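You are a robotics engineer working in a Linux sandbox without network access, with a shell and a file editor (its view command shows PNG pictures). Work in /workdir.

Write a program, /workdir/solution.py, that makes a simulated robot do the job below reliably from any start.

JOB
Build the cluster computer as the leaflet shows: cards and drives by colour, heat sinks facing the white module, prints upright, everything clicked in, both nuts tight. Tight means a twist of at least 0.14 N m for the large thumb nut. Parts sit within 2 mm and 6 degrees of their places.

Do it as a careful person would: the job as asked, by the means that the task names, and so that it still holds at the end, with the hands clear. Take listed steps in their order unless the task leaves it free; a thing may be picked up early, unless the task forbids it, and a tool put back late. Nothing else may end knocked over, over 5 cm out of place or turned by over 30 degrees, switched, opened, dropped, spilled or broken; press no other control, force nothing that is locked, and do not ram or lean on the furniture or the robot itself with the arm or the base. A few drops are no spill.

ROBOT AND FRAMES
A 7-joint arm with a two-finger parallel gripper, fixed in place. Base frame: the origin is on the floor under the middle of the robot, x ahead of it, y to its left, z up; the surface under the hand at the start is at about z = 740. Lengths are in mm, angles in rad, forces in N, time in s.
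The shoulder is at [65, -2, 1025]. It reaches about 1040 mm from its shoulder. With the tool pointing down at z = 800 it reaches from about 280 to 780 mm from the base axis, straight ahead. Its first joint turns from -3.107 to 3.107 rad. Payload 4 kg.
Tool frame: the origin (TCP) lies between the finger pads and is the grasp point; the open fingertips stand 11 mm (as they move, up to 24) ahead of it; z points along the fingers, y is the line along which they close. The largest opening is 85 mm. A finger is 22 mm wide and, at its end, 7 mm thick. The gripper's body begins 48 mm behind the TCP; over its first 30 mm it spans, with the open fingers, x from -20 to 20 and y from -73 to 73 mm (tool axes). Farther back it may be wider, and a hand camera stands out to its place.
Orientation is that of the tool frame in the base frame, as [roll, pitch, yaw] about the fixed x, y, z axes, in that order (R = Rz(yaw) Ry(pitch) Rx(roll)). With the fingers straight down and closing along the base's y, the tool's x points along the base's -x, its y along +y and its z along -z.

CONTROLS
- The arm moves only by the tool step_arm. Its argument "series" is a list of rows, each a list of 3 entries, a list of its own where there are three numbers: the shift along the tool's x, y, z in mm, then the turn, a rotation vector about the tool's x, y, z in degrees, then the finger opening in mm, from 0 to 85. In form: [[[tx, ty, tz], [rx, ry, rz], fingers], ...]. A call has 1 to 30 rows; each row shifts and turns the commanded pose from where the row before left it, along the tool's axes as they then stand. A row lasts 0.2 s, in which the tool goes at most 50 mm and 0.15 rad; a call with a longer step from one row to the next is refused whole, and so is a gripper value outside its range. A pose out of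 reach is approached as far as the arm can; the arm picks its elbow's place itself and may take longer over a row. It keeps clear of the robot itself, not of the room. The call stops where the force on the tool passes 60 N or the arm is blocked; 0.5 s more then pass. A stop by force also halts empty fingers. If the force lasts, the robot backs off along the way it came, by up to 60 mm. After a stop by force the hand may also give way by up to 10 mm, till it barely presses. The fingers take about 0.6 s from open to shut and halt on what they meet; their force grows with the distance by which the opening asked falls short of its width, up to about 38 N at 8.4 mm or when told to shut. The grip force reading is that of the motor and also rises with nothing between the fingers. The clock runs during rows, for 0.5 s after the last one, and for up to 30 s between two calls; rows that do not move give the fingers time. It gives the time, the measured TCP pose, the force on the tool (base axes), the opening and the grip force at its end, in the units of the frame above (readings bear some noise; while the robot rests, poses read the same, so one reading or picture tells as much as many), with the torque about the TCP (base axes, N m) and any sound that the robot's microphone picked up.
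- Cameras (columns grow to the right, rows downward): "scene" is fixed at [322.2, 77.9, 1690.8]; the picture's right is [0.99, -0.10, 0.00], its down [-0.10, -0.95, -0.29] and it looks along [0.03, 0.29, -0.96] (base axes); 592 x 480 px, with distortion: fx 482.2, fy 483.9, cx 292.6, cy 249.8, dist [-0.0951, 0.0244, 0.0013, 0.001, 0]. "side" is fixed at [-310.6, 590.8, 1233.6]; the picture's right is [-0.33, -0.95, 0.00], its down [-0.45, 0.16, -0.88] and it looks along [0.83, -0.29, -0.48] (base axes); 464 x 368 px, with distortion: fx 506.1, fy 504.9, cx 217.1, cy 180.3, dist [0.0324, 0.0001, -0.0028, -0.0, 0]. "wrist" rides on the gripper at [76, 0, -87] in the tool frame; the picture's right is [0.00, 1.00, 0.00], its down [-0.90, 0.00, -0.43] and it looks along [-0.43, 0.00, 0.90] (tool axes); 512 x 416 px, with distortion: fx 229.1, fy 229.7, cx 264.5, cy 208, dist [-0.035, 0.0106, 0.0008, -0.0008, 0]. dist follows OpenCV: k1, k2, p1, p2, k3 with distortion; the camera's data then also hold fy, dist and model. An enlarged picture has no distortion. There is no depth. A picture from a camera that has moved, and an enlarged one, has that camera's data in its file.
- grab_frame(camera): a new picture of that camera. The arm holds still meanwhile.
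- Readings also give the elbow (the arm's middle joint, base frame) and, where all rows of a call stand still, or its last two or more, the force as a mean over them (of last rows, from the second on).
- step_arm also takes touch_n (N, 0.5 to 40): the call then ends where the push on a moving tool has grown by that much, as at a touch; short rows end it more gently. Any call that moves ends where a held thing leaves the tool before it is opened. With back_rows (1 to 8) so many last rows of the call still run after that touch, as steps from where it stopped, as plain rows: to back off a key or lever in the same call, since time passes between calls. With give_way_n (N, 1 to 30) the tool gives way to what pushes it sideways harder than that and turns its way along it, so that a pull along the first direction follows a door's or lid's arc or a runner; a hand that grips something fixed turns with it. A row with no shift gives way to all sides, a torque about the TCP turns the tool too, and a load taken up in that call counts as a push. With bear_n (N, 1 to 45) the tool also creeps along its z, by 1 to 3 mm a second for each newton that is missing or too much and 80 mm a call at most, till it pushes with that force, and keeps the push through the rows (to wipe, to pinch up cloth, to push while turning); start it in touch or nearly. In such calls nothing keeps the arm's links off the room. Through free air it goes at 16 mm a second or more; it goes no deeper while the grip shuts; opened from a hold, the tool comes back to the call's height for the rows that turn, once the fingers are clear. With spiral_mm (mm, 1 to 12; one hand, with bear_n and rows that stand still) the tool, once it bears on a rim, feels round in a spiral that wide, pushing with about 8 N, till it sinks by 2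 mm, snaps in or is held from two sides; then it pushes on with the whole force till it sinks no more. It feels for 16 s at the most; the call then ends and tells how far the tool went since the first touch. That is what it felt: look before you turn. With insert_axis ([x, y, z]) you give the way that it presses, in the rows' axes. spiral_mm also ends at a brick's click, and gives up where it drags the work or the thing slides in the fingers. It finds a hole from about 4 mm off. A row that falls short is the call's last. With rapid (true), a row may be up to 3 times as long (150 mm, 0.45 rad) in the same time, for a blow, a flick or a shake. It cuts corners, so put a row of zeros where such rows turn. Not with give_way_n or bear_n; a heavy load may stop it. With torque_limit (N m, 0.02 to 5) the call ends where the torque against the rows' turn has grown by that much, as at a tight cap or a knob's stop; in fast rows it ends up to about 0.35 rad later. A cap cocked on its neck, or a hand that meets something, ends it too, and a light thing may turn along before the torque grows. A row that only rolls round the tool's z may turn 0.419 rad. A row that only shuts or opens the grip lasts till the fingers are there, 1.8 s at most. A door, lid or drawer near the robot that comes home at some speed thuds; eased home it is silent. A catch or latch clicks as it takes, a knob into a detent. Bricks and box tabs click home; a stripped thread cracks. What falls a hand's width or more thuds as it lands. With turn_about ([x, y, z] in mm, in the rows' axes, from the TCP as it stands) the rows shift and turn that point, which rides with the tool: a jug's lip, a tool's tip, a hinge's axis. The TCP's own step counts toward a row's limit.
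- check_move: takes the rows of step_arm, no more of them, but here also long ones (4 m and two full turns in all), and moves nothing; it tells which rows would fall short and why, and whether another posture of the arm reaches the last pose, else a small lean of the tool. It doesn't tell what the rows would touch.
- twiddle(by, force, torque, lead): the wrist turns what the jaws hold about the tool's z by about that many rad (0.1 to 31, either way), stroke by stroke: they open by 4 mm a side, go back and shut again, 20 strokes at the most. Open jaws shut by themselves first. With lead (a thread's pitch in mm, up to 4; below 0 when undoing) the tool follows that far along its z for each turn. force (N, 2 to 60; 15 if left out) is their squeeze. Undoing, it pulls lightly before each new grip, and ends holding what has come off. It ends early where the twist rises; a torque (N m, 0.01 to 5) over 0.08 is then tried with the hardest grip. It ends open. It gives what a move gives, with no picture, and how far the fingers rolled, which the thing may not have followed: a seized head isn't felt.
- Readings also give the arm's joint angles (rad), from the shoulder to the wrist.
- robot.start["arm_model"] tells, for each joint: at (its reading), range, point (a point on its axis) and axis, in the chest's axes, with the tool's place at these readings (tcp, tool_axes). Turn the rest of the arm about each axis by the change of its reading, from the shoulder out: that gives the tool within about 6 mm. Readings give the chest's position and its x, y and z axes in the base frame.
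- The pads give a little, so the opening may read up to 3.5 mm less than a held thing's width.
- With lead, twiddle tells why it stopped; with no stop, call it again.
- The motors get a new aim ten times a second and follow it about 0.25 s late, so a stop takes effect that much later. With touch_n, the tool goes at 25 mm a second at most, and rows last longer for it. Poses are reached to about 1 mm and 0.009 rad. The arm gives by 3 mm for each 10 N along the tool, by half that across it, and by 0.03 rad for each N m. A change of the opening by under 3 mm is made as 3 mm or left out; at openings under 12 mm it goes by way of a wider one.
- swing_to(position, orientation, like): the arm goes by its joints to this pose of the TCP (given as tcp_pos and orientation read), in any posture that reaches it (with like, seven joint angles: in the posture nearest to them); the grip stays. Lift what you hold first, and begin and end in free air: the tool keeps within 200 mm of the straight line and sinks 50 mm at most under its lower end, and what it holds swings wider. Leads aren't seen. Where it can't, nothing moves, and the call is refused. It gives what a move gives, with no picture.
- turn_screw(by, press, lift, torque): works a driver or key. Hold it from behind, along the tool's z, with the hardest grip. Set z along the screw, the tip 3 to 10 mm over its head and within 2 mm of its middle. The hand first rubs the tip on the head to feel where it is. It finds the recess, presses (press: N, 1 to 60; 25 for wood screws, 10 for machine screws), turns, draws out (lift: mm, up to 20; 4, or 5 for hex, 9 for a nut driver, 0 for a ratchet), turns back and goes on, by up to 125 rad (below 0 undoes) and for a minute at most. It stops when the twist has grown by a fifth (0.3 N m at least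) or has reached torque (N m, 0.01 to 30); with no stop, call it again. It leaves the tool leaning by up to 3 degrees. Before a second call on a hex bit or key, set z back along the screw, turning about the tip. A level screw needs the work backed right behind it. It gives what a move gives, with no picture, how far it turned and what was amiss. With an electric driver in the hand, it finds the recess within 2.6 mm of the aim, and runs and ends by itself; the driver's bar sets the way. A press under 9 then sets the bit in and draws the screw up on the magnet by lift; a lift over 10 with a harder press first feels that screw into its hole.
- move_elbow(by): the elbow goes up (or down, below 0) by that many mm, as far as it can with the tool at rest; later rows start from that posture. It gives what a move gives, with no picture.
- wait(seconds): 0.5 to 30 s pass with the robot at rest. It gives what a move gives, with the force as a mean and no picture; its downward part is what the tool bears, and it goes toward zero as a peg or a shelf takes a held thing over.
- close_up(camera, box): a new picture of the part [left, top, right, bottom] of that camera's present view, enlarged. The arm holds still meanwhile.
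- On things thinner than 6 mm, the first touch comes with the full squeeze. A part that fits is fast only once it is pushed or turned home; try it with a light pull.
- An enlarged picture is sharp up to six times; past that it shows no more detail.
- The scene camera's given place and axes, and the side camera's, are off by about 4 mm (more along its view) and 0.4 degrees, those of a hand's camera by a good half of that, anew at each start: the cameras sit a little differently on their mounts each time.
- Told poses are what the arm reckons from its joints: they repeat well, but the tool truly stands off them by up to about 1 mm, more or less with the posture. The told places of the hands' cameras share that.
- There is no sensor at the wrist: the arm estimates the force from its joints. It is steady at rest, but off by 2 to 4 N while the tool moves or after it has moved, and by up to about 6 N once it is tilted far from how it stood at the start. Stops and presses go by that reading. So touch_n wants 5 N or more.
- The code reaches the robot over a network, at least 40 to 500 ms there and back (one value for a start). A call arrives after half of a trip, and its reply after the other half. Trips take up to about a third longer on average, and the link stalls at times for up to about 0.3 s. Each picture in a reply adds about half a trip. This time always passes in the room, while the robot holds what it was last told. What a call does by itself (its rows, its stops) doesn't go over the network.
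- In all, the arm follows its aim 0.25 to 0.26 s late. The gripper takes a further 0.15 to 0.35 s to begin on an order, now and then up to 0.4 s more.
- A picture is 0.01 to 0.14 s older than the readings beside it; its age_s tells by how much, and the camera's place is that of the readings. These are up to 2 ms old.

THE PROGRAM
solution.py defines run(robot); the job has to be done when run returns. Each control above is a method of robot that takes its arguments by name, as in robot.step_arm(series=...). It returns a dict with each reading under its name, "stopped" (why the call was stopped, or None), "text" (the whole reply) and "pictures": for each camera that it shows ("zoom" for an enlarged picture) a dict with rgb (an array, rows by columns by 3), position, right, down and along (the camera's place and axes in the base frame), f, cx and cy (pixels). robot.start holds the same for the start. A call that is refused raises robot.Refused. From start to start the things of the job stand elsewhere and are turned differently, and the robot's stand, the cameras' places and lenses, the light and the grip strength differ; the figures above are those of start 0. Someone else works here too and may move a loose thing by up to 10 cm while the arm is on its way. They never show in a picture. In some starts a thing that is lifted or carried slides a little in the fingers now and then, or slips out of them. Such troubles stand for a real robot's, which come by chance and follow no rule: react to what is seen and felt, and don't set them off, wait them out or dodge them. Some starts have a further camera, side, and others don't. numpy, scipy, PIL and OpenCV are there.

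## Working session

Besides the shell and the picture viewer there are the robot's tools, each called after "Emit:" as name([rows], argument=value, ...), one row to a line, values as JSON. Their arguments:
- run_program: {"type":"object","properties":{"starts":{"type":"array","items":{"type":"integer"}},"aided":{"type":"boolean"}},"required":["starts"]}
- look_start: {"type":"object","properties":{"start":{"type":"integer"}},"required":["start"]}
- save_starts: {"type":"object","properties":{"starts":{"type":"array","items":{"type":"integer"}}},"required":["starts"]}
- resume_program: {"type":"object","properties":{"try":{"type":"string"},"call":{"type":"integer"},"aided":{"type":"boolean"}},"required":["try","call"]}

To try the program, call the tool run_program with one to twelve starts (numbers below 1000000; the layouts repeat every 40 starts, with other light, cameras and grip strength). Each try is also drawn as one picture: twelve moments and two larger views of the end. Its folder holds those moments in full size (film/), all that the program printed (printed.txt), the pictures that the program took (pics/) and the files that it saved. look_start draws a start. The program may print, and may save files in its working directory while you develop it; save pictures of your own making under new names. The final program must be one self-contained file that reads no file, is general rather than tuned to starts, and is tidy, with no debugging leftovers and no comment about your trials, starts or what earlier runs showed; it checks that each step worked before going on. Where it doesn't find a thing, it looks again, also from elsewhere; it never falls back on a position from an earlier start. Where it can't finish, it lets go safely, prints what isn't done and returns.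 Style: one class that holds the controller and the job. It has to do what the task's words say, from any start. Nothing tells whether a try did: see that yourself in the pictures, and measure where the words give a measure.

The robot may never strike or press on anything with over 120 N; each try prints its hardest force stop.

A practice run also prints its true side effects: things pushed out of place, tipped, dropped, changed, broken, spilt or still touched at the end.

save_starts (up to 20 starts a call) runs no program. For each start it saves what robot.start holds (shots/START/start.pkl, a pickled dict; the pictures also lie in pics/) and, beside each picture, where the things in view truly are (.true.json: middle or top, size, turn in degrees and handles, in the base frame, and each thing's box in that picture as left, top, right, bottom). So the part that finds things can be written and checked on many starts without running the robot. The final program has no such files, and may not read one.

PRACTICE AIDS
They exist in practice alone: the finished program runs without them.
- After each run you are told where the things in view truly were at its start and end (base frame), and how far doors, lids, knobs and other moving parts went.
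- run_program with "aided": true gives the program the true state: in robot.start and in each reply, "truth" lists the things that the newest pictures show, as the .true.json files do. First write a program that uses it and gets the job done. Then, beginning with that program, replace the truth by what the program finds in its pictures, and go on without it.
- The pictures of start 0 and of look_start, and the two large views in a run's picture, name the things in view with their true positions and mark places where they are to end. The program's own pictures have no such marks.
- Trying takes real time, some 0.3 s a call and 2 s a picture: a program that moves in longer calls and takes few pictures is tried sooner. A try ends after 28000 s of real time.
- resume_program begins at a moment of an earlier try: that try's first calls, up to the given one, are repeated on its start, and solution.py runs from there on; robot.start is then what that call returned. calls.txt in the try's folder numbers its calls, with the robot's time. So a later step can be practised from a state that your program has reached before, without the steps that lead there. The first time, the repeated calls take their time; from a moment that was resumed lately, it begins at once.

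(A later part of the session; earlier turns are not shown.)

```bash
cd /workdir; sed -n 1,420p src/d_job.py
```

```text
# ---------------------------------------------------------------- the controller and the job

SURE = 0.48        # the rating from which a sighting counts as the thing itself
LIGHT_TOUCH = 8.0  # N
NUT_TWIST = 0.22   # N m, safely over what counts as tight
NUT_PITCH = 0.7    # mm


class Trouble(Exception):
    """A step that didn't work out."""


class Builder:
    """Moves the arm, looks through its cameras and builds the kit, one part after the other."""

    def __init__(self, robot):
        self.robot = robot
        self.table = 740.0
        self.chassis = None
        self.chassis_shape = chassis_shape()
        self.parts = kit()
        self.leaflets = []
        self.surveys = 0
        self.held = self.hold = self.in_hand = self.gripped = None
        self.clicked = False
        self.sightings = []
        self.camera_error = np.eye(4)
        self.bias = np.zeros(3)
        self.mat = None
        self.note(robot.start)
        self.gap = min(85.0, robot.start['finger_gap'])
        wrist = robot.start['pictures']['wrist']
        self.mount = inv(self.tool) @ self.camera_pose(wrist)
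        self.lens = self.view_of(wrist)

    # ------------------------------------------------------------ moving

    def note(self, reply):
        """Takes in the readings of a reply, and notices the loss of a held part."""
        self.state = reply
        self.tool = pose(reply['tcp_pos'] + self.bias, Rotation.from_euler('xyz', reply['orientation']).as_matrix())
        self.listen(reply)
        if self.held and reply['finger_gap'] < self.hold.width - 5:
            part, self.held = self.held, None
            part.at, part.hint = None, self.tool[:3, 3]
            raise Trouble('it slipped out of the fingers')

    def listen(self, reply):
        self.clicked |= any(line.startswith('heard') and ('snap' in line or 'click' in line)
                            for line in reply['text'].splitlines())

    def follow(self, poses, **options):
        """Leads the tool through closely spaced poses; tells whether it got to the last one."""
        poses = [self.tool] + poses
        steps = [offset(a, b) for a, b in zip(poses, poses[1:])]
        rows = [[step[:3].round(3).tolist(), np.degrees(step[3:]).round(3).tolist(), float(self.gap)] for step in steps]
        for first in range(0, len(rows), 30):
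            self.note(self.robot.step_arm(series=rows[first:first + 30], **options))
            miss = offset(poses[min(first + 30, len(rows))], self.tool)
            if self.state['stopped'] or norm(miss[:3]) > 8 or norm(miss[3:]) > 0.05:
                return False
        return True

    def move(self, *goals, stride=45.0, pause=0, **options):
        """Moves the tool to one pose after the other, then rests for some rows."""
        poses = [self.tool]
        for goal in goals:
            twist = np.clip(self.state['joint angles'][6], -1, 1) if len(poses) == 1 else 0.0
            poses += path(poses[-1], goal, stride, twist)
        return self.follow(poses[1:] + [poses[-1]] * pause, **options)

    def nudge(self, goal, **options):
        """A fine move; it leaves out a turn that is too small for the arm to make."""
        if norm(offset(self.tool, goal)[3:]) < 0.009:
            point = self.in_hand[:3, 3] if self.held else np.zeros(3)
            goal = pose(apply(goal, point) - apply(self.tool, point)) @ self.tool
        return self.move(goal, **options)

    def set_gap(self, gap):
        self.gap = gap
        self.move(pause=1)

    def draw_back(self, distance):
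        """Takes the hand up and out; a second go makes up for a stop by the force that is still on it."""
        clear = drawn_in(backed(self.tool, distance))
        return self.move(clear, stride=20) or self.move(clear, stride=20)

    def aloft(self, tool, extra=0.0):
        """The pose over a given one at which the hand and its load pass over all but the leaflets."""
        tops = [apply(at, body.corners)[:, 2].max() for body, at in self.surroundings(tall=False)]
        lowest = min(apply(at, body.corners)[:, 2].min() for body, at in self.load(tool))
        return drawn_in(raised(tool, max(max(tops + [self.table + 100]) + 20 + extra - lowest, 0)))

    def load(self, tool):
        """The hand and what it holds, each as a shape and its pose."""
        if self.held:
            return [(hand_shape(self.hold.width), tool), (self.held.shape, tool @ self.in_hand)]
        return [(hand_shape(round(self.gap)), tool)]

    def clear_of_leaflets(self, tool):
        return all(clearance(body, at, self.leaflets) > 10 for body, at in self.load(tool))

    def travel(self, goal):
        """Goes to a pose by way of free air."""
        step = offset(self.tool, goal)
        way = [goal]
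        if norm(step[:3]) > 25 or norm(step[3:]) > 0.2:
            for extra in range(0, 200, 40):
                way = [self.aloft(self.tool, extra), self.aloft(goal, extra), goal]
                if all(map(self.clear_of_leaflets, path(way[0], way[1], 25)[:-1])):
                    break
        if not self.move(*way):
            raise Trouble('the arm was held up on its way')

    def swing(self, tool):
        """Goes to a pose in free air by the joints, so that the elbow ends up straight over the arm."""
        direction, *_, twist = posture(tool)
        try:
            self.note(self.robot.swing_to(position=tool[:3, 3].tolist(),
                                          orientation=Rotation.from_matrix(tool[:3, :3]).as_euler('xyz').tolist(),
                                          like=[direction, 0.4, 0.0, 1.4, 0.0, 1.3, twist]))
        except self.robot.Refused:
            self.travel(tool)

    # ------------------------------------------------------------ looking

    @staticmethod
    def camera_pose(picture):
        axes = np.c_[picture['right'], picture['down'], picture['along']]
        return pose(picture['position'], Rotation.from_matrix(axes).as_matrix())

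    def view_of(self, picture):
        return SimpleNamespace(camera=self.camera_pose(picture), f=picture['f'], cover=[], rgb=picture['rgb'],
                               maps={}, mat=self.mat,
                               centre=np.array([picture['cx'], picture['cy']]),
                               image=cv2.GaussianBlur(picture['rgb'].astype(np.float32), (0, 0), 1.0))

    def look(self, points):
        """An enlarged picture from the wrist that shows these points."""
        self.lens.camera = self.tool @ self.mount
        size = np.array(self.lens.image.shape[1::-1])
        pixels = np.clip(project(self.lens, points), 0, size)
        middle, half = (pixels.max(0) + pixels.min(0)) / 2, np.maximum(np.ptp(pixels, axis=0) / 2 + 4, size / 12)
        return self.enlarge(np.r_[np.clip(middle - half, 0, size - 40), np.clip(middle + half, 40, size)])

    def look_round(self, bottom=0.57):
        """Two enlarged pictures that show what the wrist camera sees past the fingers."""
        size = np.tile(self.lens.image.shape[1::-1], 2)
        return [self.enlarge(size * (left, bottom - 0.57, left + 0.57, bottom)) for left in (0, 0.43)]

    def enlarge(self, box):
        reply = self.robot.close_up(camera='wrist', box=[int(value) for value in box])
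        self.listen(reply)
        view = self.view_of(reply['pictures']['zoom'])
        view.told = view.camera
        self.reckon(view.told)
        view.tool = self.tool
        view.camera = view.told @ self.camera_error
        view.cover = [(hand_shape(round(min(self.state['finger_gap'], 85)), False), self.tool)] + self.leaflets
        return view

    def reckon(self, camera):
        """Reconciles the tool's readings with the told places of the wrist camera, which are steadier."""
        self.sightings.append((self.tool[:3, :3], camera[:3, 3] - self.state['tcp_pos'],
                               self.tool[:3, :3].T @ camera[:3, :3]))
        turns, gaps, mounts = map(np.array, zip(*self.sightings))
        terms = np.vstack([np.c_[turn, np.eye(3)] for turn in turns] + [0.2 * np.eye(6)[:3]])
        solution = np.linalg.lstsq(terms, np.r_[gaps.ravel(), 0.2 * CAMERA_MOUNT], rcond=None)[0]
        self.mount, self.bias = pose(solution[:3], Rotation.from_matrix(mounts.mean(0)).as_matrix()), solution[3:]
        self.tool = camera @ inv(self.mount)

    def viewpoint(self, target, twist, height, slant=0.15):
        """The tool pose from which the camera, about this high over a point, has it well clear of the fingers."""
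        for height in height + np.arange(0, 200, 25):
            tool = pointing_down((0, 0, 0), bearing(target) + twist)
            tool[:3, 3] = target + height * Z - apply(tool @ self.mount, (0, 0, 0)) + slant * height * tool[:3, 0]
            tool = leaned(tool, target)
            if self.clear_of_leaflets(tool):
                break
        return tool

    def peer(self, target, twist, height):
        """Pictures of the table round a point."""
        self.travel(self.viewpoint(target, twist, height))
        return self.look_round()

    # ------------------------------------------------------------ knowing where things are

    def surroundings(self, apart_from=None, tall=True):
        """The known things on the table, each as a shape and its pose."""
        things = [(part.shape, part.at) for part in self.parts
                  if part.at is not None and part is not apart_from and part is not self.held]
        if self.chassis is not None:
            things.append((self.chassis_shape, self.chassis))
        return things + (self.leaflets if tall else [])

    def assembly(self):
        """The chassis with all that is built into it, as one shape."""
        return joined([(self.chassis_shape, np.eye(4))] + [(part.shape, part.seat) for part in self.parts if part.done])

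    def place_chassis(self, at):
        self.chassis = pose(np.r_[at[:2, 3], self.table], heading(at) * Z)
        for part in self.parts:
            if part.seated:
                part.at = self.chassis @ part.seat

    def spot_chassis(self, views, centre, radius):
        """Searches pictures for the chassis; tells whether they show it."""
        places = search(model('chassis', self.assembly(), self.chassis_shape.solids[0]), [np.eye(4)], views, centre,
                        radius, ())
        if places and places[0].score > 0.4:
            self.place_chassis(places[0].at)
            return True
        return False

    def find_chassis(self):
        """Looks for the chassis, first in the direction in which the scene camera looks."""
        scene = self.camera_pose(self.robot.start['pictures']['scene'])
        ahead = bearing(apply(scene, (self.table - scene[2, 3]) / scene[2, 2] * Z))
        for turn, radius in ((0, 500), (-0.5, 560), (0.5, 560), (0, 380), (-1.1, 480), (1.1, 480), (0, 660)):
            spot = apply(pose(SHOULDER * (1, 1, 0), (ahead + turn) * Z), (radius, 0, self.table))
            self.swing(self.viewpoint(spot, 0, 420))
            views = self.look_round()
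            for view in views:
                view.mat = mat_tone(views)
            if self.spot_chassis(views, spot, 400):
                return
        raise Trouble('the chassis is nowhere to be seen')

    def calibrate(self):
        """Measures the chassis from several sides, and with it how the wrist camera sits on its mount."""
        centre = apply(self.chassis, (0, 10, 10))
        views = []
        for twist, height in ((-2.0, 230), (-0.7, 290), (0.7, 230), (2.0, 290)):
            self.travel(self.viewpoint(centre, twist, height))
            views.append(self.look(bounds(self.chassis_shape, self.chassis, 5)))
            if len(views) == 1:
                self.chassis = fit(self.chassis_shape, self.chassis, views, (), (10, 10, 1, 0.001, 0.001, 0.1),
                                   widths=(6, 3, 1.5, 0.8)).at
        stiffness = np.diag(np.array([20, 20, 0.5, 1e-4, 1e-4, 0.1, 3, 3, 3, 0.005, 0.005, 0.005]) ** -2.0)
        start, step = pose(np.r_[self.chassis[:2, 3], self.table], heading(self.chassis) * Z), np.zeros(12)
        for width in (2.5, 1.5, 0.8, 0.5, 0.3):
            searches = [edge_search(self.chassis_shape, self.chassis, view, (), 3 * width) for view in views]
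            for _ in range(4):
                normal, pull = stiffness.copy(), -stiffness @ step
                for found in filter(None, searches):
                    error, trust = edge_errors(found, self.chassis, width)
                    slopes = np.c_[edge_slopes(found, self.chassis, self.chassis),
                                   -edge_slopes(found, self.chassis, found.view.camera)]
                    normal += (slopes.T * trust * 0.15 / width) @ slopes
                    pull += (slopes.T * trust * 0.15 / width) @ error
                step += np.linalg.solve(normal, pull)
                self.chassis, self.camera_error = moved(start, step[:6]), moved(np.eye(4), step[6:])
                for view in views:
                    view.camera = view.told @ self.camera_error
        self.table, self.mat = self.chassis[2, 3], mat_tone(views)

    def survey(self):
        """Looks all round the chassis for the leaflets and the loose parts, each time from other places."""
        centre = self.chassis[:3, 3]
        frame = pose(centre, (bearing(centre) + 0.35 * self.surveys) * Z)
        views = []
        for outward, left, twist in ((-100, 160, 0), (70, 220, 0.6), (230, 150, 0), (230, -130, 0), (60, -170, -0.6),
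                                     (-100, -130, 0)):
            views += self.peer(apply(frame, (outward, left, 0)), twist, 400)
        while not self.surveys and len(self.leaflets) < 3 and (at := leaflet(views, centre)) is not None:
            self.leaflets.append((leaflet_shape(130, 3), at))
            for view in views:
                view.cover.append(self.leaflets[-1])
                view.maps.pop('open', None)
        self.surveys += 1
        for part in self.parts:
            if part.at is not None and not part.seated:
                if settle(part, part.at, views, self.surroundings(apart_from=part), 3.0).score < 0.3:
                    part.at, part.hint = None, part.at[:3, 3]
        self.identify([part for part in self.parts if part.at is None], views, centre, 480)

    def identify(self, parts, views, centre, radius):
        """Gives lost parts the best rated places in the pictures; like parts tend to stand together."""
        def rank(pair):
            found, part = pair
            company = any(other.kind == part.kind and 15 < norm((near.at - found.at)[:3, 3]) < 100
                          for near, other in pairs if near.score > 0.4)
            return norm((found.at[:3, 3] - centre)[:2]) / 2000 - found.score - 0.15 * company

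        others = self.surroundings()
        places = {part.name: part for part in parts}
        places = {name: search(part, [pose(part.stand * Z)], views, centre, radius, others) for name, part in places.items()}
        pairs = [(found, part) for part in parts for found in places[part.name] if found.score > 0.15]
        doubtful = set()
        for found, part in sorted(pairs, key=rank):
            if part.at is None and id(part) not in doubtful and not taken(part, found.at, self.surroundings()):
                if found.score > SURE:
                    part.at, part.hint = found.at, None
                else:
                    part.hint = found.at[:3, 3]
                    doubtful.add(id(part))
        for part in parts:
            if part.at is not None and back_to_front(part, part.at, views, self.surroundings(apart_from=part)):
                part.at = part.at @ pose(turn=np.pi * Z)

    def inspect_hint(self, part):
        """Takes a closer look round the place where a part may be, from two sides."""
        if part.at is None and part.hint is not None:
            spot, part.hint = np.r_[part.hint[:2], self.table], None
            views = []
            for twist in (-1.0, 1.0):
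                self.travel(self.viewpoint(spot, twist, 310, 0.35))
                views += self.look_round(0.7)
            self.identify([part], views, spot, 180)

    def hunt(self, part):
        """Looks for a part until its place is known: first where it may be, then all over the mat."""
        self.inspect_hint(part)
        for _ in range(2):
            if part.at is None:
                self.survey()
                self.inspect_hint(part)
        if part.at is None:
            part.decoys = []
            raise Trouble('it is nowhere to be seen')

    # ------------------------------------------------------------ choosing a grip

    def strain(self, tool, gap, others, lift):
        """How awkward a tool pose is: infinite if it is out of reach or the hand has no room there."""
        if not (in_reach(tool) and in_reach(backed(tool, lift))):
            return np.inf
        hand = hand_shape(round(gap))
        if apply(tool, hand.corners)[:, 2].min() < self.table + 0.5:
            return np.inf
        room = 8.0
        for back in (0, 25, 55):
            room = clearance(hand, backed(tool, back), others, room)
            if room < 0.5:
                return np.inf
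        return (8 - room) / 8 + 2 * lean(tool) + max(0, abs(posture(tool)[5]) - 2.2)

    def best_pose(self, part, at, tool, gap, lift):
        """Of the like poses of a part at a place, the least awkward for a given hold, and how awkward it is."""
        others = self.surroundings(apart_from=part)
        choices = [at @ pose(turn=2 * np.pi * turn / part.turns * Z) for turn in range(part.turns)]
        choices.sort(key=lambda choice: abs(posture(choice @ tool)[5] - posture(self.tool)[5]))
        best = (np.inf, None)
        for rank, choice in enumerate(choices):
            if best[0] > 0.05 * rank:
                cost = 0.05 * rank + self.strain(choice @ tool, gap, others, lift)
                best = min(best, (cost, choice), key=lambda pair: pair[0])
        return best

    def plan(self, part):
        """Chooses the hold that suits both where a part lies and its seat."""
        best, least = None, np.inf
        for hold in sorted(part.holds, key=lambda hold: hold.cost):
            if hold.cost >= least:
                break
            cost, source = self.best_pose(part, part.at, hold.grip, hold.gap, 30)
            if hold.cost + cost < least:
                cost += self.best_pose(part, self.chassis @ part.seat, hold.tool, hold.width + 6, part.entry + 10)[0]
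                if hold.cost + cost < least:
                    best, least = (hold, source), hold.cost + cost
        if best is None:
            part.at, part.hint = None, part.at[:3, 3]
            raise Trouble('the hand has no room to take it')
        self.hold, part.at = best

    # ------------------------------------------------------------ taking a part

    def confirm(self, part, spread):
        """Checks in a close picture that a loose part is still where it was seen, and refines its pose."""
        view = self.look(bounds(part.shape, part.at, 2 * spread))
        found = settle(part, part.at, [view], self.surroundings(apart_from=part), spread)
        if found.support < SURE or found.match < 0.25:
            part.decoys.append(apply(part.at, part.key.centre))
            part.at, part.hint = None, part.at[:3, 3]
            raise Trouble('it is not where it was seen')
        step, part.at = offset(part.at, found.at), found.at
        return norm(step[:3]) < 2 * spread and norm(step[3:]) < 0.2

    def take(self, part):
        """Picks a part up."""
        if abs(self.state['joint angles'][2]) > 0.8:
            self.move(self.aloft(self.tool, 60))
            self.swing(self.tool)
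        if part.at is None:
            self.hunt(part)
        for _ in range(3):
            self.plan(part)
            self.gap = self.hold.gap
            self.travel(drawn_in(backed(part.at @ self.hold.grip, 55)))
            if self.confirm(part, 4.0):
                break
        self.move(backed(part.at @ self.hold.grip, 30))
        if not self.nudge(part.at @ self.hold.grip, touch_n=LIGHT_TOUCH):
            raise Trouble('the fingers met something beside it')
        self.confirm(part, 2.0)
        if norm(offset(self.tool, part.at @ self.hold.grip)[:3]) > 1.8:
            self.nudge(part.at @ self.hold.grip, touch_n=LIGHT_TOUCH)
        step = offset(self.hold.grip, inv(part.at) @ self.tool) * (1, 0, 1, 0, 1, 0)
        self.set_gap(0.0)
        if not -4 < self.state['finger_gap'] - self.hold.width < 2.5:
            raise Trouble('the fingers did not close on it squarely')
        self.held, self.in_hand = part, inv(moved(self.hold.tool, step))
        self.gripped = self.in_hand
        if not self.move(raised(self.tool, part.stand + 15), stride=10):
            raise Trouble('it would not come up')

    def check_heat_sink(self):
        """Makes sure which way round the held card is."""
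        part = self.held
        self.move(self.aloft(self.tool))
        view = self.look(bounds(part.shape, self.tool @ self.in_hand, 8))
        if fins_misplaced(self.feel(view, ()).at, view):
            half_turn = pose(turn=np.pi * Z)
            part.at, self.in_hand, self.gripped = part.at @ half_turn, self.in_hand @ half_turn, self.gripped @ half_turn

    def feel(self, view, others):
        """Measures how the held part sits between the fingers, where it may have slid."""
```

```bash
cd /workdir; sed -n 421,900p src/d_job.py
```

```text
        def fitted(start, spread, widths):
            return fit(self.held.shape, start, [view], others, spread, frame, widths)

        frame, start = view.tool @ pose(15 * Z), view.tool @ self.gripped
        found = fitted(start, (1.0, 0.7, 1.0, 0.01, 0.02, 0.01), (1.0, 0.5, 0.3))
        slid = max((fitted(frame @ pose(down * Z, pitch * Y) @ inv(frame) @ start, (4, 0.7, 4, 0.01, 0.1, 0.01),
                           (3.0, 1.5, 0.7, 0.3)) for down in (0, 6) for pitch in (0, -0.2, 0.2)),
                   key=lambda other: other.support)
        if slid.support > max(found.support + 0.07, 0.4):
            found, self.gripped = slid, inv(view.tool) @ slid.at
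        self.in_hand = inv(view.tool) @ found.at
        return found

    def let_go(self):
        """Opens the fingers and draws them back."""
        self.held = None
        self.set_gap(self.hold.width + 6)
        self.draw_back(45)

    def put_back(self):
        """Sets the held part down where it was taken from."""
        part = self.held
        self.travel(drawn_in(raised(part.at @ inv(self.in_hand), part.stand + 15)))
        self.feel(self.look(bounds(part.shape, self.tool @ self.in_hand, 8)), ())
        self.nudge(raised(part.at @ inv(self.in_hand), part.stand + 5))
        self.move(raised(self.tool, -part.stand - 15), touch_n=LIGHT_TOUCH, stride=3)
        part.at = self.tool @ self.in_hand
        self.let_go()

    # ------------------------------------------------------------ building a part in

    def sight(self, seat, reach=1.0):
        """Measures the held part and its seat in one picture; gives the tool pose that has the part seated."""
        part, assembly = self.held, self.assembly()
        around = apply(self.chassis @ seat, 25 * reach * np.array([X, Y, -X, -Y]))
        view = self.look(np.vstack([around] + [bounds(part.shape, at, 3) for at in (self.tool @ self.in_hand, self.chassis @ seat)]))
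        held = self.feel(view, [(assembly, self.chassis)])
        found = fit(assembly, self.chassis, [view], [(part.shape, held.at)],
                    (reach, reach, 0.3, 0.002, 0.002, 0.005 * reach), self.chassis @ seat, (reach, reach / 2, 0.5, 0.3))
        if found.support < 0.36 and reach > 1:
            centre = self.chassis[:3, 3]
            if not self.spot_chassis(self.peer(centre, posture(self.tool)[5], 380), centre, 180):
                raise Trouble('the chassis is not where it was')
            raise Trouble('the chassis has been moved')
        self.place_chassis((found.at + self.chassis) / 2)
        return found.at @ seat @ inv(self.in_hand)

    def short_of(self, seated):
        """How far the held part is from its seat: sideways, and in height."""
        step = (self.tool @ self.in_hand - seated @ self.in_hand)[:3, 3]
        return norm(step[:2]), step[2]

    def bring(self, part):
        """Carries the held part to the chassis and lines it up just over its seat; gives that seat."""
        for _ in range(2):
            cost, goal = self.best_pose(part, self.chassis @ part.seat, inv(self.in_hand), self.hold.width, part.entry + 5)
            if goal is None or cost == np.inf:
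                self.put_back()
                raise Trouble('it has slid too far in the fingers')
            seat, before = inv(self.chassis) @ goal, self.in_hand
            self.travel(self.aloft(raised(goal, part.entry + 10) @ inv(self.in_hand)))
            seated = self.sight(seat, 2.0)
            if norm(offset(before, self.in_hand) / (3, 3, 3, 0.05, 0.05, 0.05)) < 1:
                break
        self.move(raised(seated, max(self.short_of(seated)[1] - 25, part.entry + 10)))
        for _ in range(4):
            if not self.nudge(raised(seated, part.entry + 3), stride=15, touch_n=LIGHT_TOUCH):
                self.draw_back(8)
            seated = self.sight(seat)
            if self.short_of(seated)[0] < 0.6:
                break
        return seat

    def push(self, force):
        """Pushes straight down up to a force."""
        self.move(raised(self.tool, -0.3 * force - 10), stride=2, touch_n=force)

    def feel_in(self, force):
        """Feels round for the opening under the held part, then pushes."""
        self.move(pause=5, bear_n=force, spiral_mm=3.0, insert_axis=(self.tool[:3, :3].T @ -Z).tolist())

    def insert(self, part):
        """Sets the held part into its seat, as far as the grip can push it, and lets go."""
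        if part.kind == 'card':
            self.check_heat_sink()
        seat = self.bring(part)
        self.clicked = False
        self.move(raised(self.tool, -part.entry - 12), touch_n=LIGHT_TOUCH, stride=5)
        short = self.short_of(self.sight(seat))[1]
        if short > part.snug and not self.clicked:
            self.feel_in(10)
            short = self.short_of(self.sight(seat))[1]
        allowed = part.snug
        if part.snaps and part.kind != 'backplane' and short < part.snug:
            if not self.clicked:
                self.feel_in(20)
            short, allowed = self.short_of(self.sight(seat))[1], 3.0
        if short > allowed and not self.clicked:
            raise Trouble('it would not go into its seat')
        part.seated, part.at = True, self.tool @ self.in_hand
        self.let_go()

    def height_in_seat(self, part):
        """Checks that a part which was let go stands in its seat; tells how far over its end place."""
        view = self.look(bounds(part.shape, part.at, 8))
        found = fit(part.shape, part.at, [view], self.surroundings(apart_from=part), (0.7, 0.7, 2, 0.02, 0.02, 0.02),
                    widths=(2.0, 1.0, 0.5, 0.3))
        if found.support < 0.3:
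            part.seated, part.at, part.hint = False, None, part.at[:3, 3]
            raise Trouble('it did not stay in its seat')
        return found.at[2, 3] - (self.chassis @ part.seat)[2, 3]

    def press_home(self, part):
        """Presses with shut fingers on a part that stands in its seat."""
        top = pointing_down((SLOTS['green'] * (part.kind == 'backplane'), 0, part.shape.corners[:, 2].max() + finger_reach(0)), 0)
        tool = min((self.chassis @ part.seat @ top @ pose(turn=turn * Z) for turn in (0, np.pi)),
                   key=lambda tool: abs(posture(tool)[5] - posture(self.tool)[5]) + 10 * (not in_reach(tool)))
        self.gap = 0.0
        self.travel(raised(tool, 30))
        self.move(raised(tool, -6), touch_n=LIGHT_TOUCH, stride=5)
        for force in (30, 40):
            if not self.clicked:
                self.push(force)
        self.draw_back(15)
        part.at = self.chassis @ part.seat
        self.gap = self.hold.width + 6
        self.draw_back(25)

    def tighten(self, part):
        """Runs a nut down its rod in rolls that keep within the wrist's turn, until it resists twice in a row."""
        rod, resisted = (self.chassis @ part.seat)[:3, 3], 0
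        for _ in range(24):
            self.gap = 28.0
            tool = pointing_down(np.r_[rod[:2], part.at[2, 3] + 2.5 + finger_reach(20)], bearing(rod) + 2.0)
            if norm(self.tool[:3, 3] - tool[:3, 3]) > 10:
                self.travel(raised(tool, 20))
            roll = posture(self.tool)[5] - posture(tool)[5]
            self.follow([self.tool @ pose(turn=share * roll * Z) for share in np.linspace(0, 1, 2 + int(abs(roll) / 0.4))])
            if not self.move(tool, touch_n=LIGHT_TOUCH):
                raise Trouble('the fingers met something beside it')
            self.note(self.robot.twiddle(by=4.0, lead=NUT_PITCH, torque=NUT_TWIST))
            part.at = raised(part.at, -NUT_PITCH * self.state['fingers rolled'] / (2 * np.pi))
            part.at[2, 3] = max(part.at[2, 3], rod[2])
            stopped = self.state['stopped'] or ''
            if stopped and 'twist' not in stopped:
                raise Trouble(stopped)
            resisted = resisted + 1 if stopped else 0
            if resisted == 2:
                self.draw_back(45)
                return
        raise Trouble('it would not come tight')

    def secure(self, part):
        """Does what a part in its seat still needs, and checks the outcome."""
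        self.height_in_seat(part)
        if part.kind == 'nut':
            self.tighten(part)
        elif part.snaps and not self.clicked:
            self.press_home(part)
        else:
            return
        if self.height_in_seat(part) > 3 and not self.clicked:
            raise Trouble('it stands too high')

    # ------------------------------------------------------------ the job

    def build_in(self, part):
        """Takes one part to its place; after a mishap it clears the hand and goes on from how things stand."""
        for attempt in range(1, 11):
            try:
                if not part.seated:
                    if not self.held:
                        self.take(part)
                    self.insert(part)
                self.secure(part)
                part.done, part.at = True, self.chassis @ part.seat
                return
            except Trouble as trouble:
                print(f'{part.name}: {trouble}')
                self.recover(part, attempt % 3 == 0)
        raise Trouble(f'the {part.name} could not be built in')

    def recover(self, part, start_over):
        """Takes the hand out of harm's way; to start over, it puts its load back and will try another hold."""
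        try:
            if not self.held and self.hold:
                self.set_gap(max(self.gap, self.hold.width + 6))
            self.draw_back(part.entry + 10 if self.held else 45)
            if self.hold and start_over:
                self.hold.cost += 2
                if self.held:
                    self.put_back()
        except Trouble as trouble:
            print(f'{part.name}: {trouble}')

    def build(self):
        try:
            self.find_chassis()
            self.calibrate()
            self.survey()
            for part in self.parts:
                self.inspect_hint(part)
            for part in self.parts:
                self.build_in(part)
        except Trouble as trouble:
            print(f'Stopping: {trouble}.')
        self.retire()
        missing = [part.name for part in self.parts if not part.done]
        print(f'Not built in: {", ".join(missing)}.' if missing else 'The cluster computer is built.')

    def retire(self):
        """Leaves the hand empty and high over the work."""
        try:
            if self.held:
                self.put_back()
            self.move(self.aloft(self.tool, 80))
        except Trouble as trouble:
            print(f'While clearing the hand: {trouble}.')


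def run(robot):
    Builder(robot).build()
```

```bash
cd /workdir; cat w/mk.sh w/devlog.py w/brief.sh w/tp.py
```

```text
#!/bin/bash
cat /workdir/src/[a-d]_*.py /workdir/w/devlog.py - > /workdir/solution.py


# ===== development only
import time, pickle, os, traceback, sys
np.set_printoptions(suppress=True, precision=2, linewidth=220)
START = int(os.getcwd().split('start')[-1]) if 'start' in os.getcwd() else 0
LOG = open('log.txt', 'w'); T0 = time.time(); CNT = SimpleNamespace(call=0, pic=0, fit=0); _print = print
def log(*a): _print(*a, file=LOG, flush=True)
def print(*a): log('!!!', f'#{CNT.call}', *a); _print(*a)
def deg(v): return np.round(np.asarray(v) * [1, 1, 1, 57.3, 57.3, 57.3], 2)
def pp(f): return np.r_[f[:3, 3], np.degrees([heading(f), np.arccos(min(1, abs(f[2, 2])))])].round(1)
def extra(st):
    known = ('clock', 'tcp_pos', 'orientation', 'force', 'wrist_torque', 'finger_gap', 'grasp_force', 'joint', 'elbow', 'chest', 'mean force', 'stops so far')
    return ' | '.join(l for l in st['text'].split('\n') if not l.startswith(known))
class Spy:
    def __init__(s, r): s.r = r; s.start = r.start; s.Refused = r.Refused
    def __getattr__(s, n):
        def f(**k):
            CNT.call += 1; out = getattr(s.r, n)(**k)
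            if n not in ('close_up', 'grab_frame', 'step_arm'): log(f'  #{CNT.call}', n, {a: np.round(b, 2).tolist() for a, b in k.items() if a != 'series'}, out.get('tcp_pos'), 'F', out.get('force'), 'T', out.get('wrist_torque'), out.get('finger_gap'), f"t={out.get('clock')}", extra(out))
            elif n == 'step_arm' and extra(out): log(f'  #{CNT.call} says', extra(out).replace('the force on the tool changed by as much as was asked; the commanded pose now lies on the row\'s line, as far along as the tool got', 'touch'))
            elif 'heard' in out['text']: log(f'  #{CNT.call} says', out['text'])
            return out
        return f
_fit = fit
def overlay(v, items, others=()):
    im = np.clip(v.rgb * 1.25, 0, 255).astype(np.uint8)
    for th, at, col in items:
        pl = edges_in_view(th, at, v, others)[0]
        for p in project(v, apply(at, pl)): cv2.circle(im, (int(p[0] * 16), int(p[1] * 16)), 13, col, -1, cv2.LINE_AA, 4)
    return im
def mark(v, thing, at, others=()):
    if not hasattr(v, 'n'): return
    base = getattr(v, 'drawn', None); im = overlay(v, [(thing, at, (255, 0, 255) if base is None else (0, 255, 255))], others)
    if base is not None: im = np.where((im != np.clip(v.rgb * 1.25, 0, 255).astype(np.uint8)).any(2)[..., None], im, base)
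    v.drawn = im; os.makedirs('ov', exist_ok=True); cv2.imwrite(f'ov/{v.n:03d}.jpg', im[..., ::-1])
FITS = []
def fit(thing, at, views, others, spread, frame=None, *a, **k):
    r = _fit(thing, at, views, others, spread, frame, *a, **k)
    who = sys._getframe(1).f_code.co_name
    if who == 'fitted': FITS.append(r)
    elif who not in ('settle', 'leaflet'):
        log(f'    fit[{who}] pic{getattr(views[-1], "n", "?")} step', deg(r.step), f'sup {r.support:.2f} n {r.seen:.0f} at', pp(r.at)); mark(views[-1], thing, r.at, others)
    return r
_settle = settle
def settle(part, at, views, others, spread):
    r = _settle(part, at, views, others, spread)
    if sys._getframe(1).f_code.co_name == 'confirm':
        log(f'    confirm pic{views[-1].n} step', deg(offset(at, r.at)), f'sup {r.support:.2f} match {r.match:.2f} n {r.seen:.0f} at', pp(r.at)); mark(views[-1], part.shape, r.at, others)
    return r
_search = search
def search(part, *a):
    r = _search(part, *a); seen = []
    for f in r:
        if all(norm((f.at - g.at)[:3, 3]) > 8 for g in seen): seen.append(f)
    log('    search', part.name, ' | '.join(f'{f.score:.2f} ({f.support:.2f}/{f.match:.2f}) {pp(f.at)[[0, 1, 3]].round()}' for f in seen[:3])); return r
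_fins = fins_misplaced
def fins_misplaced(at, view):
    side = np.sign(apply(inv(at), view.camera[:3, 3])[0]); heights = np.arange(31, 46, 0.3)
    levels = tones(sample(view.image, project(view, apply(at, np.array([[(10 * side, y, z) for y in range(-12, 13)] for z in heights])))))[..., 0].mean(1)
    levels -= np.polyval(np.polyfit(heights, levels, 2), heights); r = _fins(at, view)
    log(f'    fins pic{view.n} side {side} ripple {abs(np.mean(levels * np.exp(2j * np.pi * heights / FIN_PITCH))):.3f}', 'FLIPPED' if r else ''); return r
KEEP = ('at', 'hint', 'decoys', 'seated', 'done')
class Dev(Builder):
    def __init__(s, robot, state=None):
        spy = Spy(robot)
        if state: spy.start = {**robot.start, 'pictures': pickle.load(open('/workdir/shots/0/start.pkl', 'rb'))['pictures']}
        Builder.__init__(s, spy)
        if state: s.restore(f'/workdir/runs/{state}.pkl'); s.note(robot.start)
    def follow(s, poses, **k):
        goal = poses[-1]; ok = None
        try: ok = Builder.follow(s, poses, **k)
        finally: log(f'  #{CNT.call} move', pp(goal), 'miss', deg(offset(goal, s.tool)), {a: b for a, b in k.items() if a != 'insert_axis'} or '', 'F', s.state['force'], 'gap', s.state['finger_gap'], f"t={s.state['clock']}", '' if ok else 'STOP')
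        return ok
    def enlarge(s, *a, **k):
        v = Builder.enlarge(s, *a, **k); CNT.pic += 1; v.n = CNT.call
        os.makedirs('views', exist_ok=True)
        pickle.dump(dict(n=v.n, camera=v.camera, told=v.told, f=v.f, centre=v.centre, rgb=v.rgb, tool=v.tool, gap=s.state['finger_gap'], chassis=s.chassis, in_hand=s.in_hand, gripped=s.gripped, mat=s.mat, leaflets=[l[1] for l in s.leaflets], held=s.held and s.held.name, parts=[(p.name, p.at, p.done) for p in s.parts]), open(f'views/{v.n:03d}.pkl', 'wb'))
        return v
    def save(s, tag):
        d = {k: v for k, v in vars(s).items() if k not in ('robot', 'parts', 'held', 'state', 'chassis_shape', 'leaflets')}
        d['_parts'] = [{k: v for k, v in vars(p).items() if k in KEEP} for p in s.parts]; d['_leaflets'] = [l[1] for l in s.leaflets]
        d['_held'] = None if s.held is None else [p is s.held for p in s.parts].index(True)
        d['_call'] = CNT.call; pickle.dump(d, open(f'state_{tag}.pkl', 'wb')); log(f'== saved {tag} at call {CNT.call} t={s.state["clock"]} real {time.time() - T0:.0f} cpu {time.process_time():.0f} joints', s.state['joint angles'])
    def restore(s, f):
        d = pickle.load(open(f, 'rb'))
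        for p, q in zip(s.parts, d.pop('_parts')): vars(p).update(q)
        CNT.call = d.pop('_call'); h = d.pop('_held'); s.held = None if h is None else s.parts[h]; s.leaflets = [(leaflet_shape(130, 3), at) for at in d.pop('_leaflets')]
        vars(s).update(d); s.state = s.robot.start
    def build_in(s, part):
        k = [p is part for p in s.parts].index(True); s.save(str(k)); log('=====', k, part.name); Builder.build_in(s, part)
    def recover(s, part, *a):
        s.save(f'c{CNT.call}'); Builder.recover(s, part, *a)
    def carry_on(s, last=99):
        try:
            for k, part in enumerate(s.parts):
                if not part.done and k <= last: s.build_in(part)
        except Trouble as trouble: print(f'Stopping: {trouble}.')
        s.retire()
    def orbit(s, heights=(260, 290, 260, 290)):
        centre = apply(s.chassis, (0, 10, 20)); V = []
        for twist, h in zip((-2.0, -0.7, 0.7, 2.0), heights):
            s.travel(s.viewpoint(centre, twist, h)); V.append(s.look(bounds(s.assembly(), s.chassis, 3))); log('orbit', V[-1].n)
        ch = _fit(s.chassis_shape, s.chassis, V, [(p.shape, p.at) for p in s.parts if p.done], (2, 2, 1, .002, .002, .01)).at
        for p in s.parts:
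            if p.done:
                r = _fit(p.shape, ch @ p.seat, V, s.surroundings(apart_from=p), (2, 2, 3, .03, .03, .03 if p.turns < 3 else 1e-4)); log('   END', p.name, deg(r.step), f'sup {r.support:.2f} n {r.seen:.0f}')
    def feel(s, view, others):
        FITS.clear(); g = s.gripped; r = Builder.feel(s, view, others)
        log(f'    feel pic{view.n} sup {FITS[0].support:.2f} wide {max(f.support for f in FITS[1:]):.2f} n {r.seen:.0f} in hand', deg(offset(s.hold.tool, inv(s.in_hand))), 'SLID' if s.gripped is not g else ''); mark(view, s.held.shape, r.at, others); return r
    def sight(s, seat, *a):
        m = Builder.sight(s, seat, *a); log('    sight miss', deg(offset(m @ s.in_hand, s.tool @ s.in_hand))); return m
    def height_in_seat(s, part):
        h = Builder.height_in_seat(s, part); log(f'    height in seat {h:.1f} clicked {s.clicked}'); return h
    def plan(s, part):
        t0 = time.process_time(); Builder.plan(s, part); h = s.hold
        log('    plan', h.width, h.tool[:3, 3], f'cost {h.cost:.2f} gap {h.gap}', posture(part.at @ h.grip), f'{time.process_time() - t0:.1f}s')
    def calibrate(s):
        Builder.calibrate(s); log('calibrated', pp(s.chassis), deg(offset(np.eye(4), s.camera_error)), s.mat)
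    def survey(s):
        log('survey'); Builder.survey(s); log('  leaflets', [pp(l[1]) for l in s.leaflets], 'unknown', [p.name for p in s.parts if p.at is None])
def guarded(f):
    try: f()
    except Exception: log(traceback.format_exc()); _print('EXC', traceback.format_exc().splitlines()[-1])
#!/bin/bash
# brief view of a log: parts, troubles, sounds, spirals, slides, end state
grep -E "=====|!!!|heard|spiral|SLID|FLIPPED|END|Error|unknown|height in|left the|slip" "$1" | sed -E "s/the commanded pose is now the measured one//; s/ +/ /g; s/move \[[^]]*\] miss \[[^]]*\]//" | cut -c1-${2:-170}
exec(open('/workdir/w/dev.py').read()); exec(open('/workdir/src/d_job.py').read())
import time
def scene_leaflets(d,ch):
    p=d['pictures']['scene']; K=np.array([[p['f'],0,p['cx']],[0,p['fy'],p['cy']],[0,0,1]]); K2=K.copy(); K2[1,1]=p['f']
    v=rawview({**p,'rgb':cv2.undistort(p['rgb'],K,np.array(p['dist']),None,K2)}); prep([v]); L=[]
    while len(L)<2 and (at:=leaflet([v],ch[:3,3])) is not None:
        L.append((leaflet_shape(130,3),at)); v.cover.append(L[-1]); v.maps.pop('open')
    return L,v
ims=[]
for s in map(int,sys.argv[1:]):
    d=pickle.load(open(f'/workdir/shots/{s}/start.pkl','rb')); b=Builder(SimpleNamespace(start=d)); ch,P=truth_parts(s); b.chassis=ch; b.parts=P; out=[]
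    b.leaflets,v=scene_leaflets(d,ch); v.cover=[]; ims.append(draw(v,[(leaflet_shape(3),l[1]) for l in b.leaflets])); t0=time.time()
    for p in P:
        if p.at is None: continue
        if p.kind=='backplane' and p.tilt>3: out.append(f'bp tilt {p.tilt}')
        at=p.at; o=p.at[:3,3]-SHOULDER
        try:
            b.plan(p); h=b.hold
            if h.cost>0: out.append(f'{p.name} c{h.cost:.1f} roll{(h.gap-h.width-10)*2:.0f} lean{np.degrees(lean(p.at@h.grip)):.0f}')
        except Trouble: out.append(f'{p.name} NONE r={norm(o[:2]):.0f} yaw-bearing={np.degrees(wrap(heading(at)-np.arctan2(o[1],o[0]))):.0f} at {apply(inv(ch),at[:3,3])[:2].round()}')
        p.at=ch@p.seat
    o=ch[:3,3]-SHOULDER; print(s,len(b.leaflets),f'r={norm(o[:2]):.0f} rel={np.degrees(wrap(heading(ch)+np.pi/2-np.arctan2(o[1],o[0]))):.0f}',' | '.join(out),f'{time.time()-t0:.0f}s',flush=True)
tile(ims,5,out=f'/workdir/w/m{sys.argv[1]}.png',scale=0.6)
```

```bash
cd /workdir; ls runs | tail -20; ls runs/024_start261 | head -60; df -h . | tail -1
```

```text
021_start181
021_start182
021_start188
021_start189
021_start192
021_start196
021_start199
022_start203
022_start210
022_start217
022_start221
023_start210
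024_start249
024_start254
024_start258
024_start259
024_start260
024_start261
024_start263
024_start272
calls.txt
film
film.png
log.txt
ov
pics
printed.txt
solution.py
state_0.pkl
state_c101.pkl
state_c107.pkl
state_c113.pkl
state_c126.pkl
state_c140.pkl
state_c146.pkl
state_c160.pkl
state_c47.pkl
state_c62.pkl
state_c82.pkl
views
/dev/vda        252G  5.1G   77G   7% /
```

```bash
cd /workdir; head -c 7000 runs/024_start261/log.txt | cut -c1-200; ls runs/024_start261/ov | head -30; ls runs/024_start254/ov | head
```

```text
  #1 swing_to {'position': [522.48, 155.12, 1072.5], 'orientation': [3.14, 0.0, 0.32], 'like': [0.32, 0.4, 0.0, 1.4, 0.0, 1.3, 0.0]} [522.9, 155.3, 1072.5] F [-1.5, 1.2, 1.1] T [-0.21, -0.18, -0.11] 8
    search chassis 0.72 (0.72/1.00) [535. 171. -90.] | 0.16 (0.24/0.40) [556. 171.  90.]
  #4 move [549.1 212.1 893.  -95.2   0. ] miss [ 0.59 -0.31  0.69  0.49  0.06  0.07]  F [-0.3, 1.8, 1.6] gap 85.1 t=13.4 
    fit[calibrate] pic5 step [ 1.36  4.02 -2.22 -0.   -0.   -0.04] sup 0.79 n 510 at [539.4 169.3 737.8 -89.7   0. ]
  #6 move [515.1 182.  953.  -20.7   0. ] miss [-0.3  -0.36 -0.11 -0.03 -0.17 -0.1 ]  F [-0.3, 0.7, 0.8] gap 85.1 t=16.5 
  #8 move [524.5 135.  893.   59.5   0. ] miss [-0.41  0.96 -0.42  0.02 -0.11  0.07]  F [-1.7, 1.4, -0.8] gap 85.1 t=19.7 
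  #10 move [567.8 147.5 953.1 134.    0. ] miss [ 0.38  0.03 -0.26 -0.09  0.11  0.02]  F [-0.7, 1.1, 1.0] gap 85.1 t=22.8 
calibrated [537.1 168.7 739.9 -89.7   0. ] [ 2.    0.47 -3.46  0.02  0.03  0.02] [ 5.17 -0.09  0.05]
survey
  #12 move [ 377.6  275.8 1053.    41.     0. ] miss [-1.05 -0.35 -0.37 -0.21 -0.17 -0.1 ]  F [-1.0, 2.2, 1.6] gap 85.1 t=26.4 
  #15 move [ 525.6  384.1 1053.    74.8    0. ] miss [ 0.64 -0.38  0.62  0.32 -0.11  0.04]  F [-1.0, 1.2, 0.9] gap 85.1 t=28.6 
  #18 move [ 648.5  353.5 1046.7   31.     9. ] miss [ 0.47  0.02 -1.02  0.11  0.11 -0.12]  F [-2.1, 2.5, 0.4] gap 85.1 t=31.1 
  #21 move [ 733.6  112.2 1046.5    9.5    9. ] miss [ 0.15  0.89  0.04 -0.1   0.11  0.06]  F [-0.8, 1.5, 2.0] gap 85.1 t=33.5 
  #24 move [ 636.9   36.7 1052.3  -31.6    0. ] miss [-0.43  0.45 -0.84 -0.09  0.11  0.06]  F [-1.6, 0.1, 0.6] gap 85.1 t=36.0 
  #27 move [ 470.4   12.3 1052.2    1.7    0. ] miss [-0.17  0.38 -0.11  0.09 -0.11  0.11]  F [-1.0, 0.7, 1.3] gap 85.1 t=38.1 
    search backplane 0.66 (0.66/0.83) [408. 350. -97.] | 0.09 (0.45/0.12) [411. 374.  84.]
    search white module 0.72 (0.72/0.99) [518. -43. -88.] | 0.50 (0.50/0.62) [ 402.  285. -106.] | 0.46 (0.46/0.93) [ 636.  388. -171.]
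    search orange module 0.78 (0.78/0.98) [525.  13.  21.] | 0.41 (0.41/0.77) [ 855. -164. -164.] | 0.39 (0.39/0.62) [416. 419.  81.]
    search guide 0.72 (0.72/0.97) [766. 357. -80.] | 0.68 (0.68/0.91) [641. 354.  98.] | 0.50 (0.50/0.73) [644. 335.  99.]
    search fan 0.80 (0.80/1.00) [722.  71. 146.] | 0.49 (0.49/0.98) [235. 242.  56.] | 0.47 (0.47/0.97) [407. -31.  80.]
    search red card 0.74 (0.74/0.66) [557. 378. -72.] | 0.27 (0.29/0.47) [ 797. -209.  -91.] | 0.17 (0.39/0.22) [ 879. -170. -164.]
    search yellow card 0.70 (0.72/0.48) [538. 434. -72.] | 0.14 (0.22/0.32) [516. 442.  27.] | 0.10 (0.36/0.13) [412. 358.  75.]
    search green card 0.72 (0.72/0.76) [566. 350. -72.] | 0.23 (0.34/0.34) [417. 367. -99.] | 0.15 (0.31/0.24) [420. 389. -95.]
    search blue card 0.60 (0.60/0.68) [548. 406. -72.]
    search pillar 0.71 (0.71/0.98) [661. 257.  -0.] | 0.71 (0.71/0.97) [672. 214.   0.] | 0.39 (0.39/0.90) [471. 565.  -0.]
    search plate 0.73 (0.73/1.00) [424.  35.  81.] | 0.29 (0.31/0.56) [328. -13.  94.] | 0.24 (0.24/0.72) [360. -39.   2.]
    search nut 0.70 (0.70/0.92) [750. 202.   0.] | 0.55 (0.55/0.91) [747. 158.   0.] | 0.52 (0.52/0.98) [516. 542.   0.]
    search red drive 0.76 (0.76/0.76) [588.   4.  87.]
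    search yellow drive 0.63 (0.63/0.45) [592. -61.  99.]
    search green drive 0.51 (0.59/0.30) [586.  35.  96.]
    search blue drive 0.65 (0.65/0.40) [590. -28.  93.]
  leaflets [array([819.3, 125.4, 739.3, -85.7,  59.9])] unknown []
== saved 0 at call 29 t=38.1 real 132 cpu 28 joints [-0.113, 0.258, -0.183, 1.543, 0.045, 1.346, -0.045]
===== 0 backplane
    plan 56 [-0.   -0.   17.16] cost 2.00 gap 71.0 [  0.88 462.21 765.84  -0.14  -0.09   0.56] 0.6s
  #30 move [395.8 352.  820.1  82.7   9.7] miss [ 0.21 -1.9  -1.28  0.18  0.11 -0.27]  F [-1.6, 2.5, 1.9] gap 71.1 t=68.8 
    confirm pic31 step [ 0.68  0.03 -0.49  0.57 -0.61  0.97] sup 0.61 match 0.77 n 432 at [408.3 349.7 748.6 -96.6  20.3]
  #32 move [399.6 351.  794.9  83.4  10.3] miss [ 0.39  0.99 -0.44  0.12 -0.05 -0.1 ]  F [-1.7, 2.2, 0.7] gap 71.1 t=69.8 
  #33 move [404.9 350.4 765.3  83.5  10.2] miss [-0.69 -1.1   1.11 -0.   -0.   -0.  ] {'touch_n': 8.0} F [-0.5, 0.2, 1.8] gap 71.1 t=71.6 
    confirm pic34 step [ 0.01  1.08  0.42 -1.56  0.5  -0.82] sup 0.67 match 0.63 n 433 at [409.1 349.7 749.3 -97.2  18.7]
  #35 move [406.2 350.1 766.2  82.8   8.7] miss [ 0.66  0.49 -0.7  -0.29 -0.02  0.1 ] {'touch_n': 8.0} F [-1.3, 0.7, 0.5] gap 71.1 t=72.6 
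  #36 move [406.7 350.7 767.   82.7   9. ] miss [-0.2   0.12 -0.59  0.06  0.23  0.04]  F [-1.1, 1.6, 2.9] gap 54.0 t=74.5 
  #37 move [406.7 350.5 793.6  82.7   8.9] miss [ 0.06 -0.35  0.25  0.23  0.11  0.02]  F [-2.1, 0.5, -0.7] gap 54.0 t=75.6 
  #38 move [537.1 169.3 879.6  90.3   0. ] miss [-0.46 -0.55 -0.56 -0.32 -0.27  0.42]  F [-1.8, 2.6, -0.9] gap 54.0 t=78.1 
    feel pic39 sup 0.42 wide 0.43 n 272 in hand [ 0.1   0.05 -0.68  0.16  0.41 -0.39] 
    fit[sight] pic39 step [ 0.4  -0.24 -0.01  0.    0.01 -0.23] sup 0.67 n 78 at [536.9 168.3 739.9 -89.9   0. ]
    sight miss [ -0.1    0.06 106.96   0.48  -0.68  -0.58]
  #40 move [536.9 168.4 855.2  90.5   0.4] miss [ 0.49  0.27 -0.18  0.45 -0.01 -0.22]  F [-1.6, 2.6, -0.7] gap 54.0 t=79.5 
  #41 move [537.1 168.4 783.3  90.7   0.7] miss [-0.11 -0.87  0.66 -0.   -0.    0.  ] {'touch_n': 8.0} F [0.1, 3.2, 0.9] gap 54.0 t=82.9 
    feel pic42 sup 0.42 wide 0.42 n 275 in hand [-0.05 -0.06 -0.66  0.18  0.61 -0.33] 
    fit[sight] pic42 step [ 0.23  0.33 -0.02 -0.    0.02 -0.05] sup 0.62 n 108 at [537.3 168.3 739.9 -89.8   0. ]
    sight miss [-0.05 -1.14  9.77 -0.39 -0.27  0.24]
  #43 move [537.2 168.2 783.2  90.5   0.7] miss [ 0.08  0.03 -0.3   0.08  0.    0.02] {'touch_n': 8.0} F [-2.6, 2.3, 1.0] gap 54.0 t=84.3 
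    feel pic44 sup 0.43 wide 0.44 n 277 in hand [ 0.02 -0.05 -0.59  0.28  0.59 -0.38] 
    fit[sight] pic44 step [-0.06  0.19 -0.12 -0.01  0.02 -0.03] sup 0.65 n 112 at [537.3 168.4 739.8 -89.8   0. ]
    sight miss [ 0.08  0.2  10.54  0.11 -0.03 -0.02]
  #45 says stopped in row 4: touch
  #45 move [537.5 168.4 764.6  90.5   0.6] miss [  0.65   0.17 -13.83   0.08  -0.07   0.11] {'touch_n': 8.0} F [-1.8, 3.0, 0.9] gap 54.0 t=86.2 STOP
    feel pic46 sup 0.44 wide 0.44 n 276 in hand [ 0.24  0.16 -0.48  0.45  0.43 -0.59] 
    fit[sight] pic46 step [ 0.19  0.23 -0.1  -0.01 -0.01  0.  ] sup 0.66 n 107 at [537.5 168.2 739.8 -89.8   0. ]
    sight miss [-0.43  0.4   5.2   0.17  0.03 -0.4 ]
  #47 says the tool went since the first touch: [-5.1, -1.7, 0.7] | heard: snap | stopped in row 5: it sank and bears again, or is held from two sides; the commanded pose is now the measured one
  #47 move [538.  168.9 778.2  90.4   0.5] miss [-1.54 -5.31 -0.23 -0.02  0.06 -0.11] {'bear_n': 10, 'spiral_mm': 3.0} F [-0.9, 1.9, 0.8] gap 45.9 t=100.6 STOP
!!! #47 backplane: it slipped out of the fingers
== saved c47 at call 47 t=100.6 real 194 cpu 31 joints [0.019, 0.853, -0.518, 1.634, 0.532, 0.799, 0.81]
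  #48 move [532.7 167.3 778.4 
005.jpg
031.jpg
034.jpg
039.jpg
042.jpg
044.jpg
046.jpg
057.jpg
060.jpg
072.jpg
075.jpg
079.jpg
085.jpg
091.jpg
094.jpg
098.jpg
104.jpg
110.jpg
116.jpg
122.jpg
125.jpg
130.jpg
133.jpg
137.jpg
143.jpg
149.jpg
155.jpg
158.jpg
005.jpg
```

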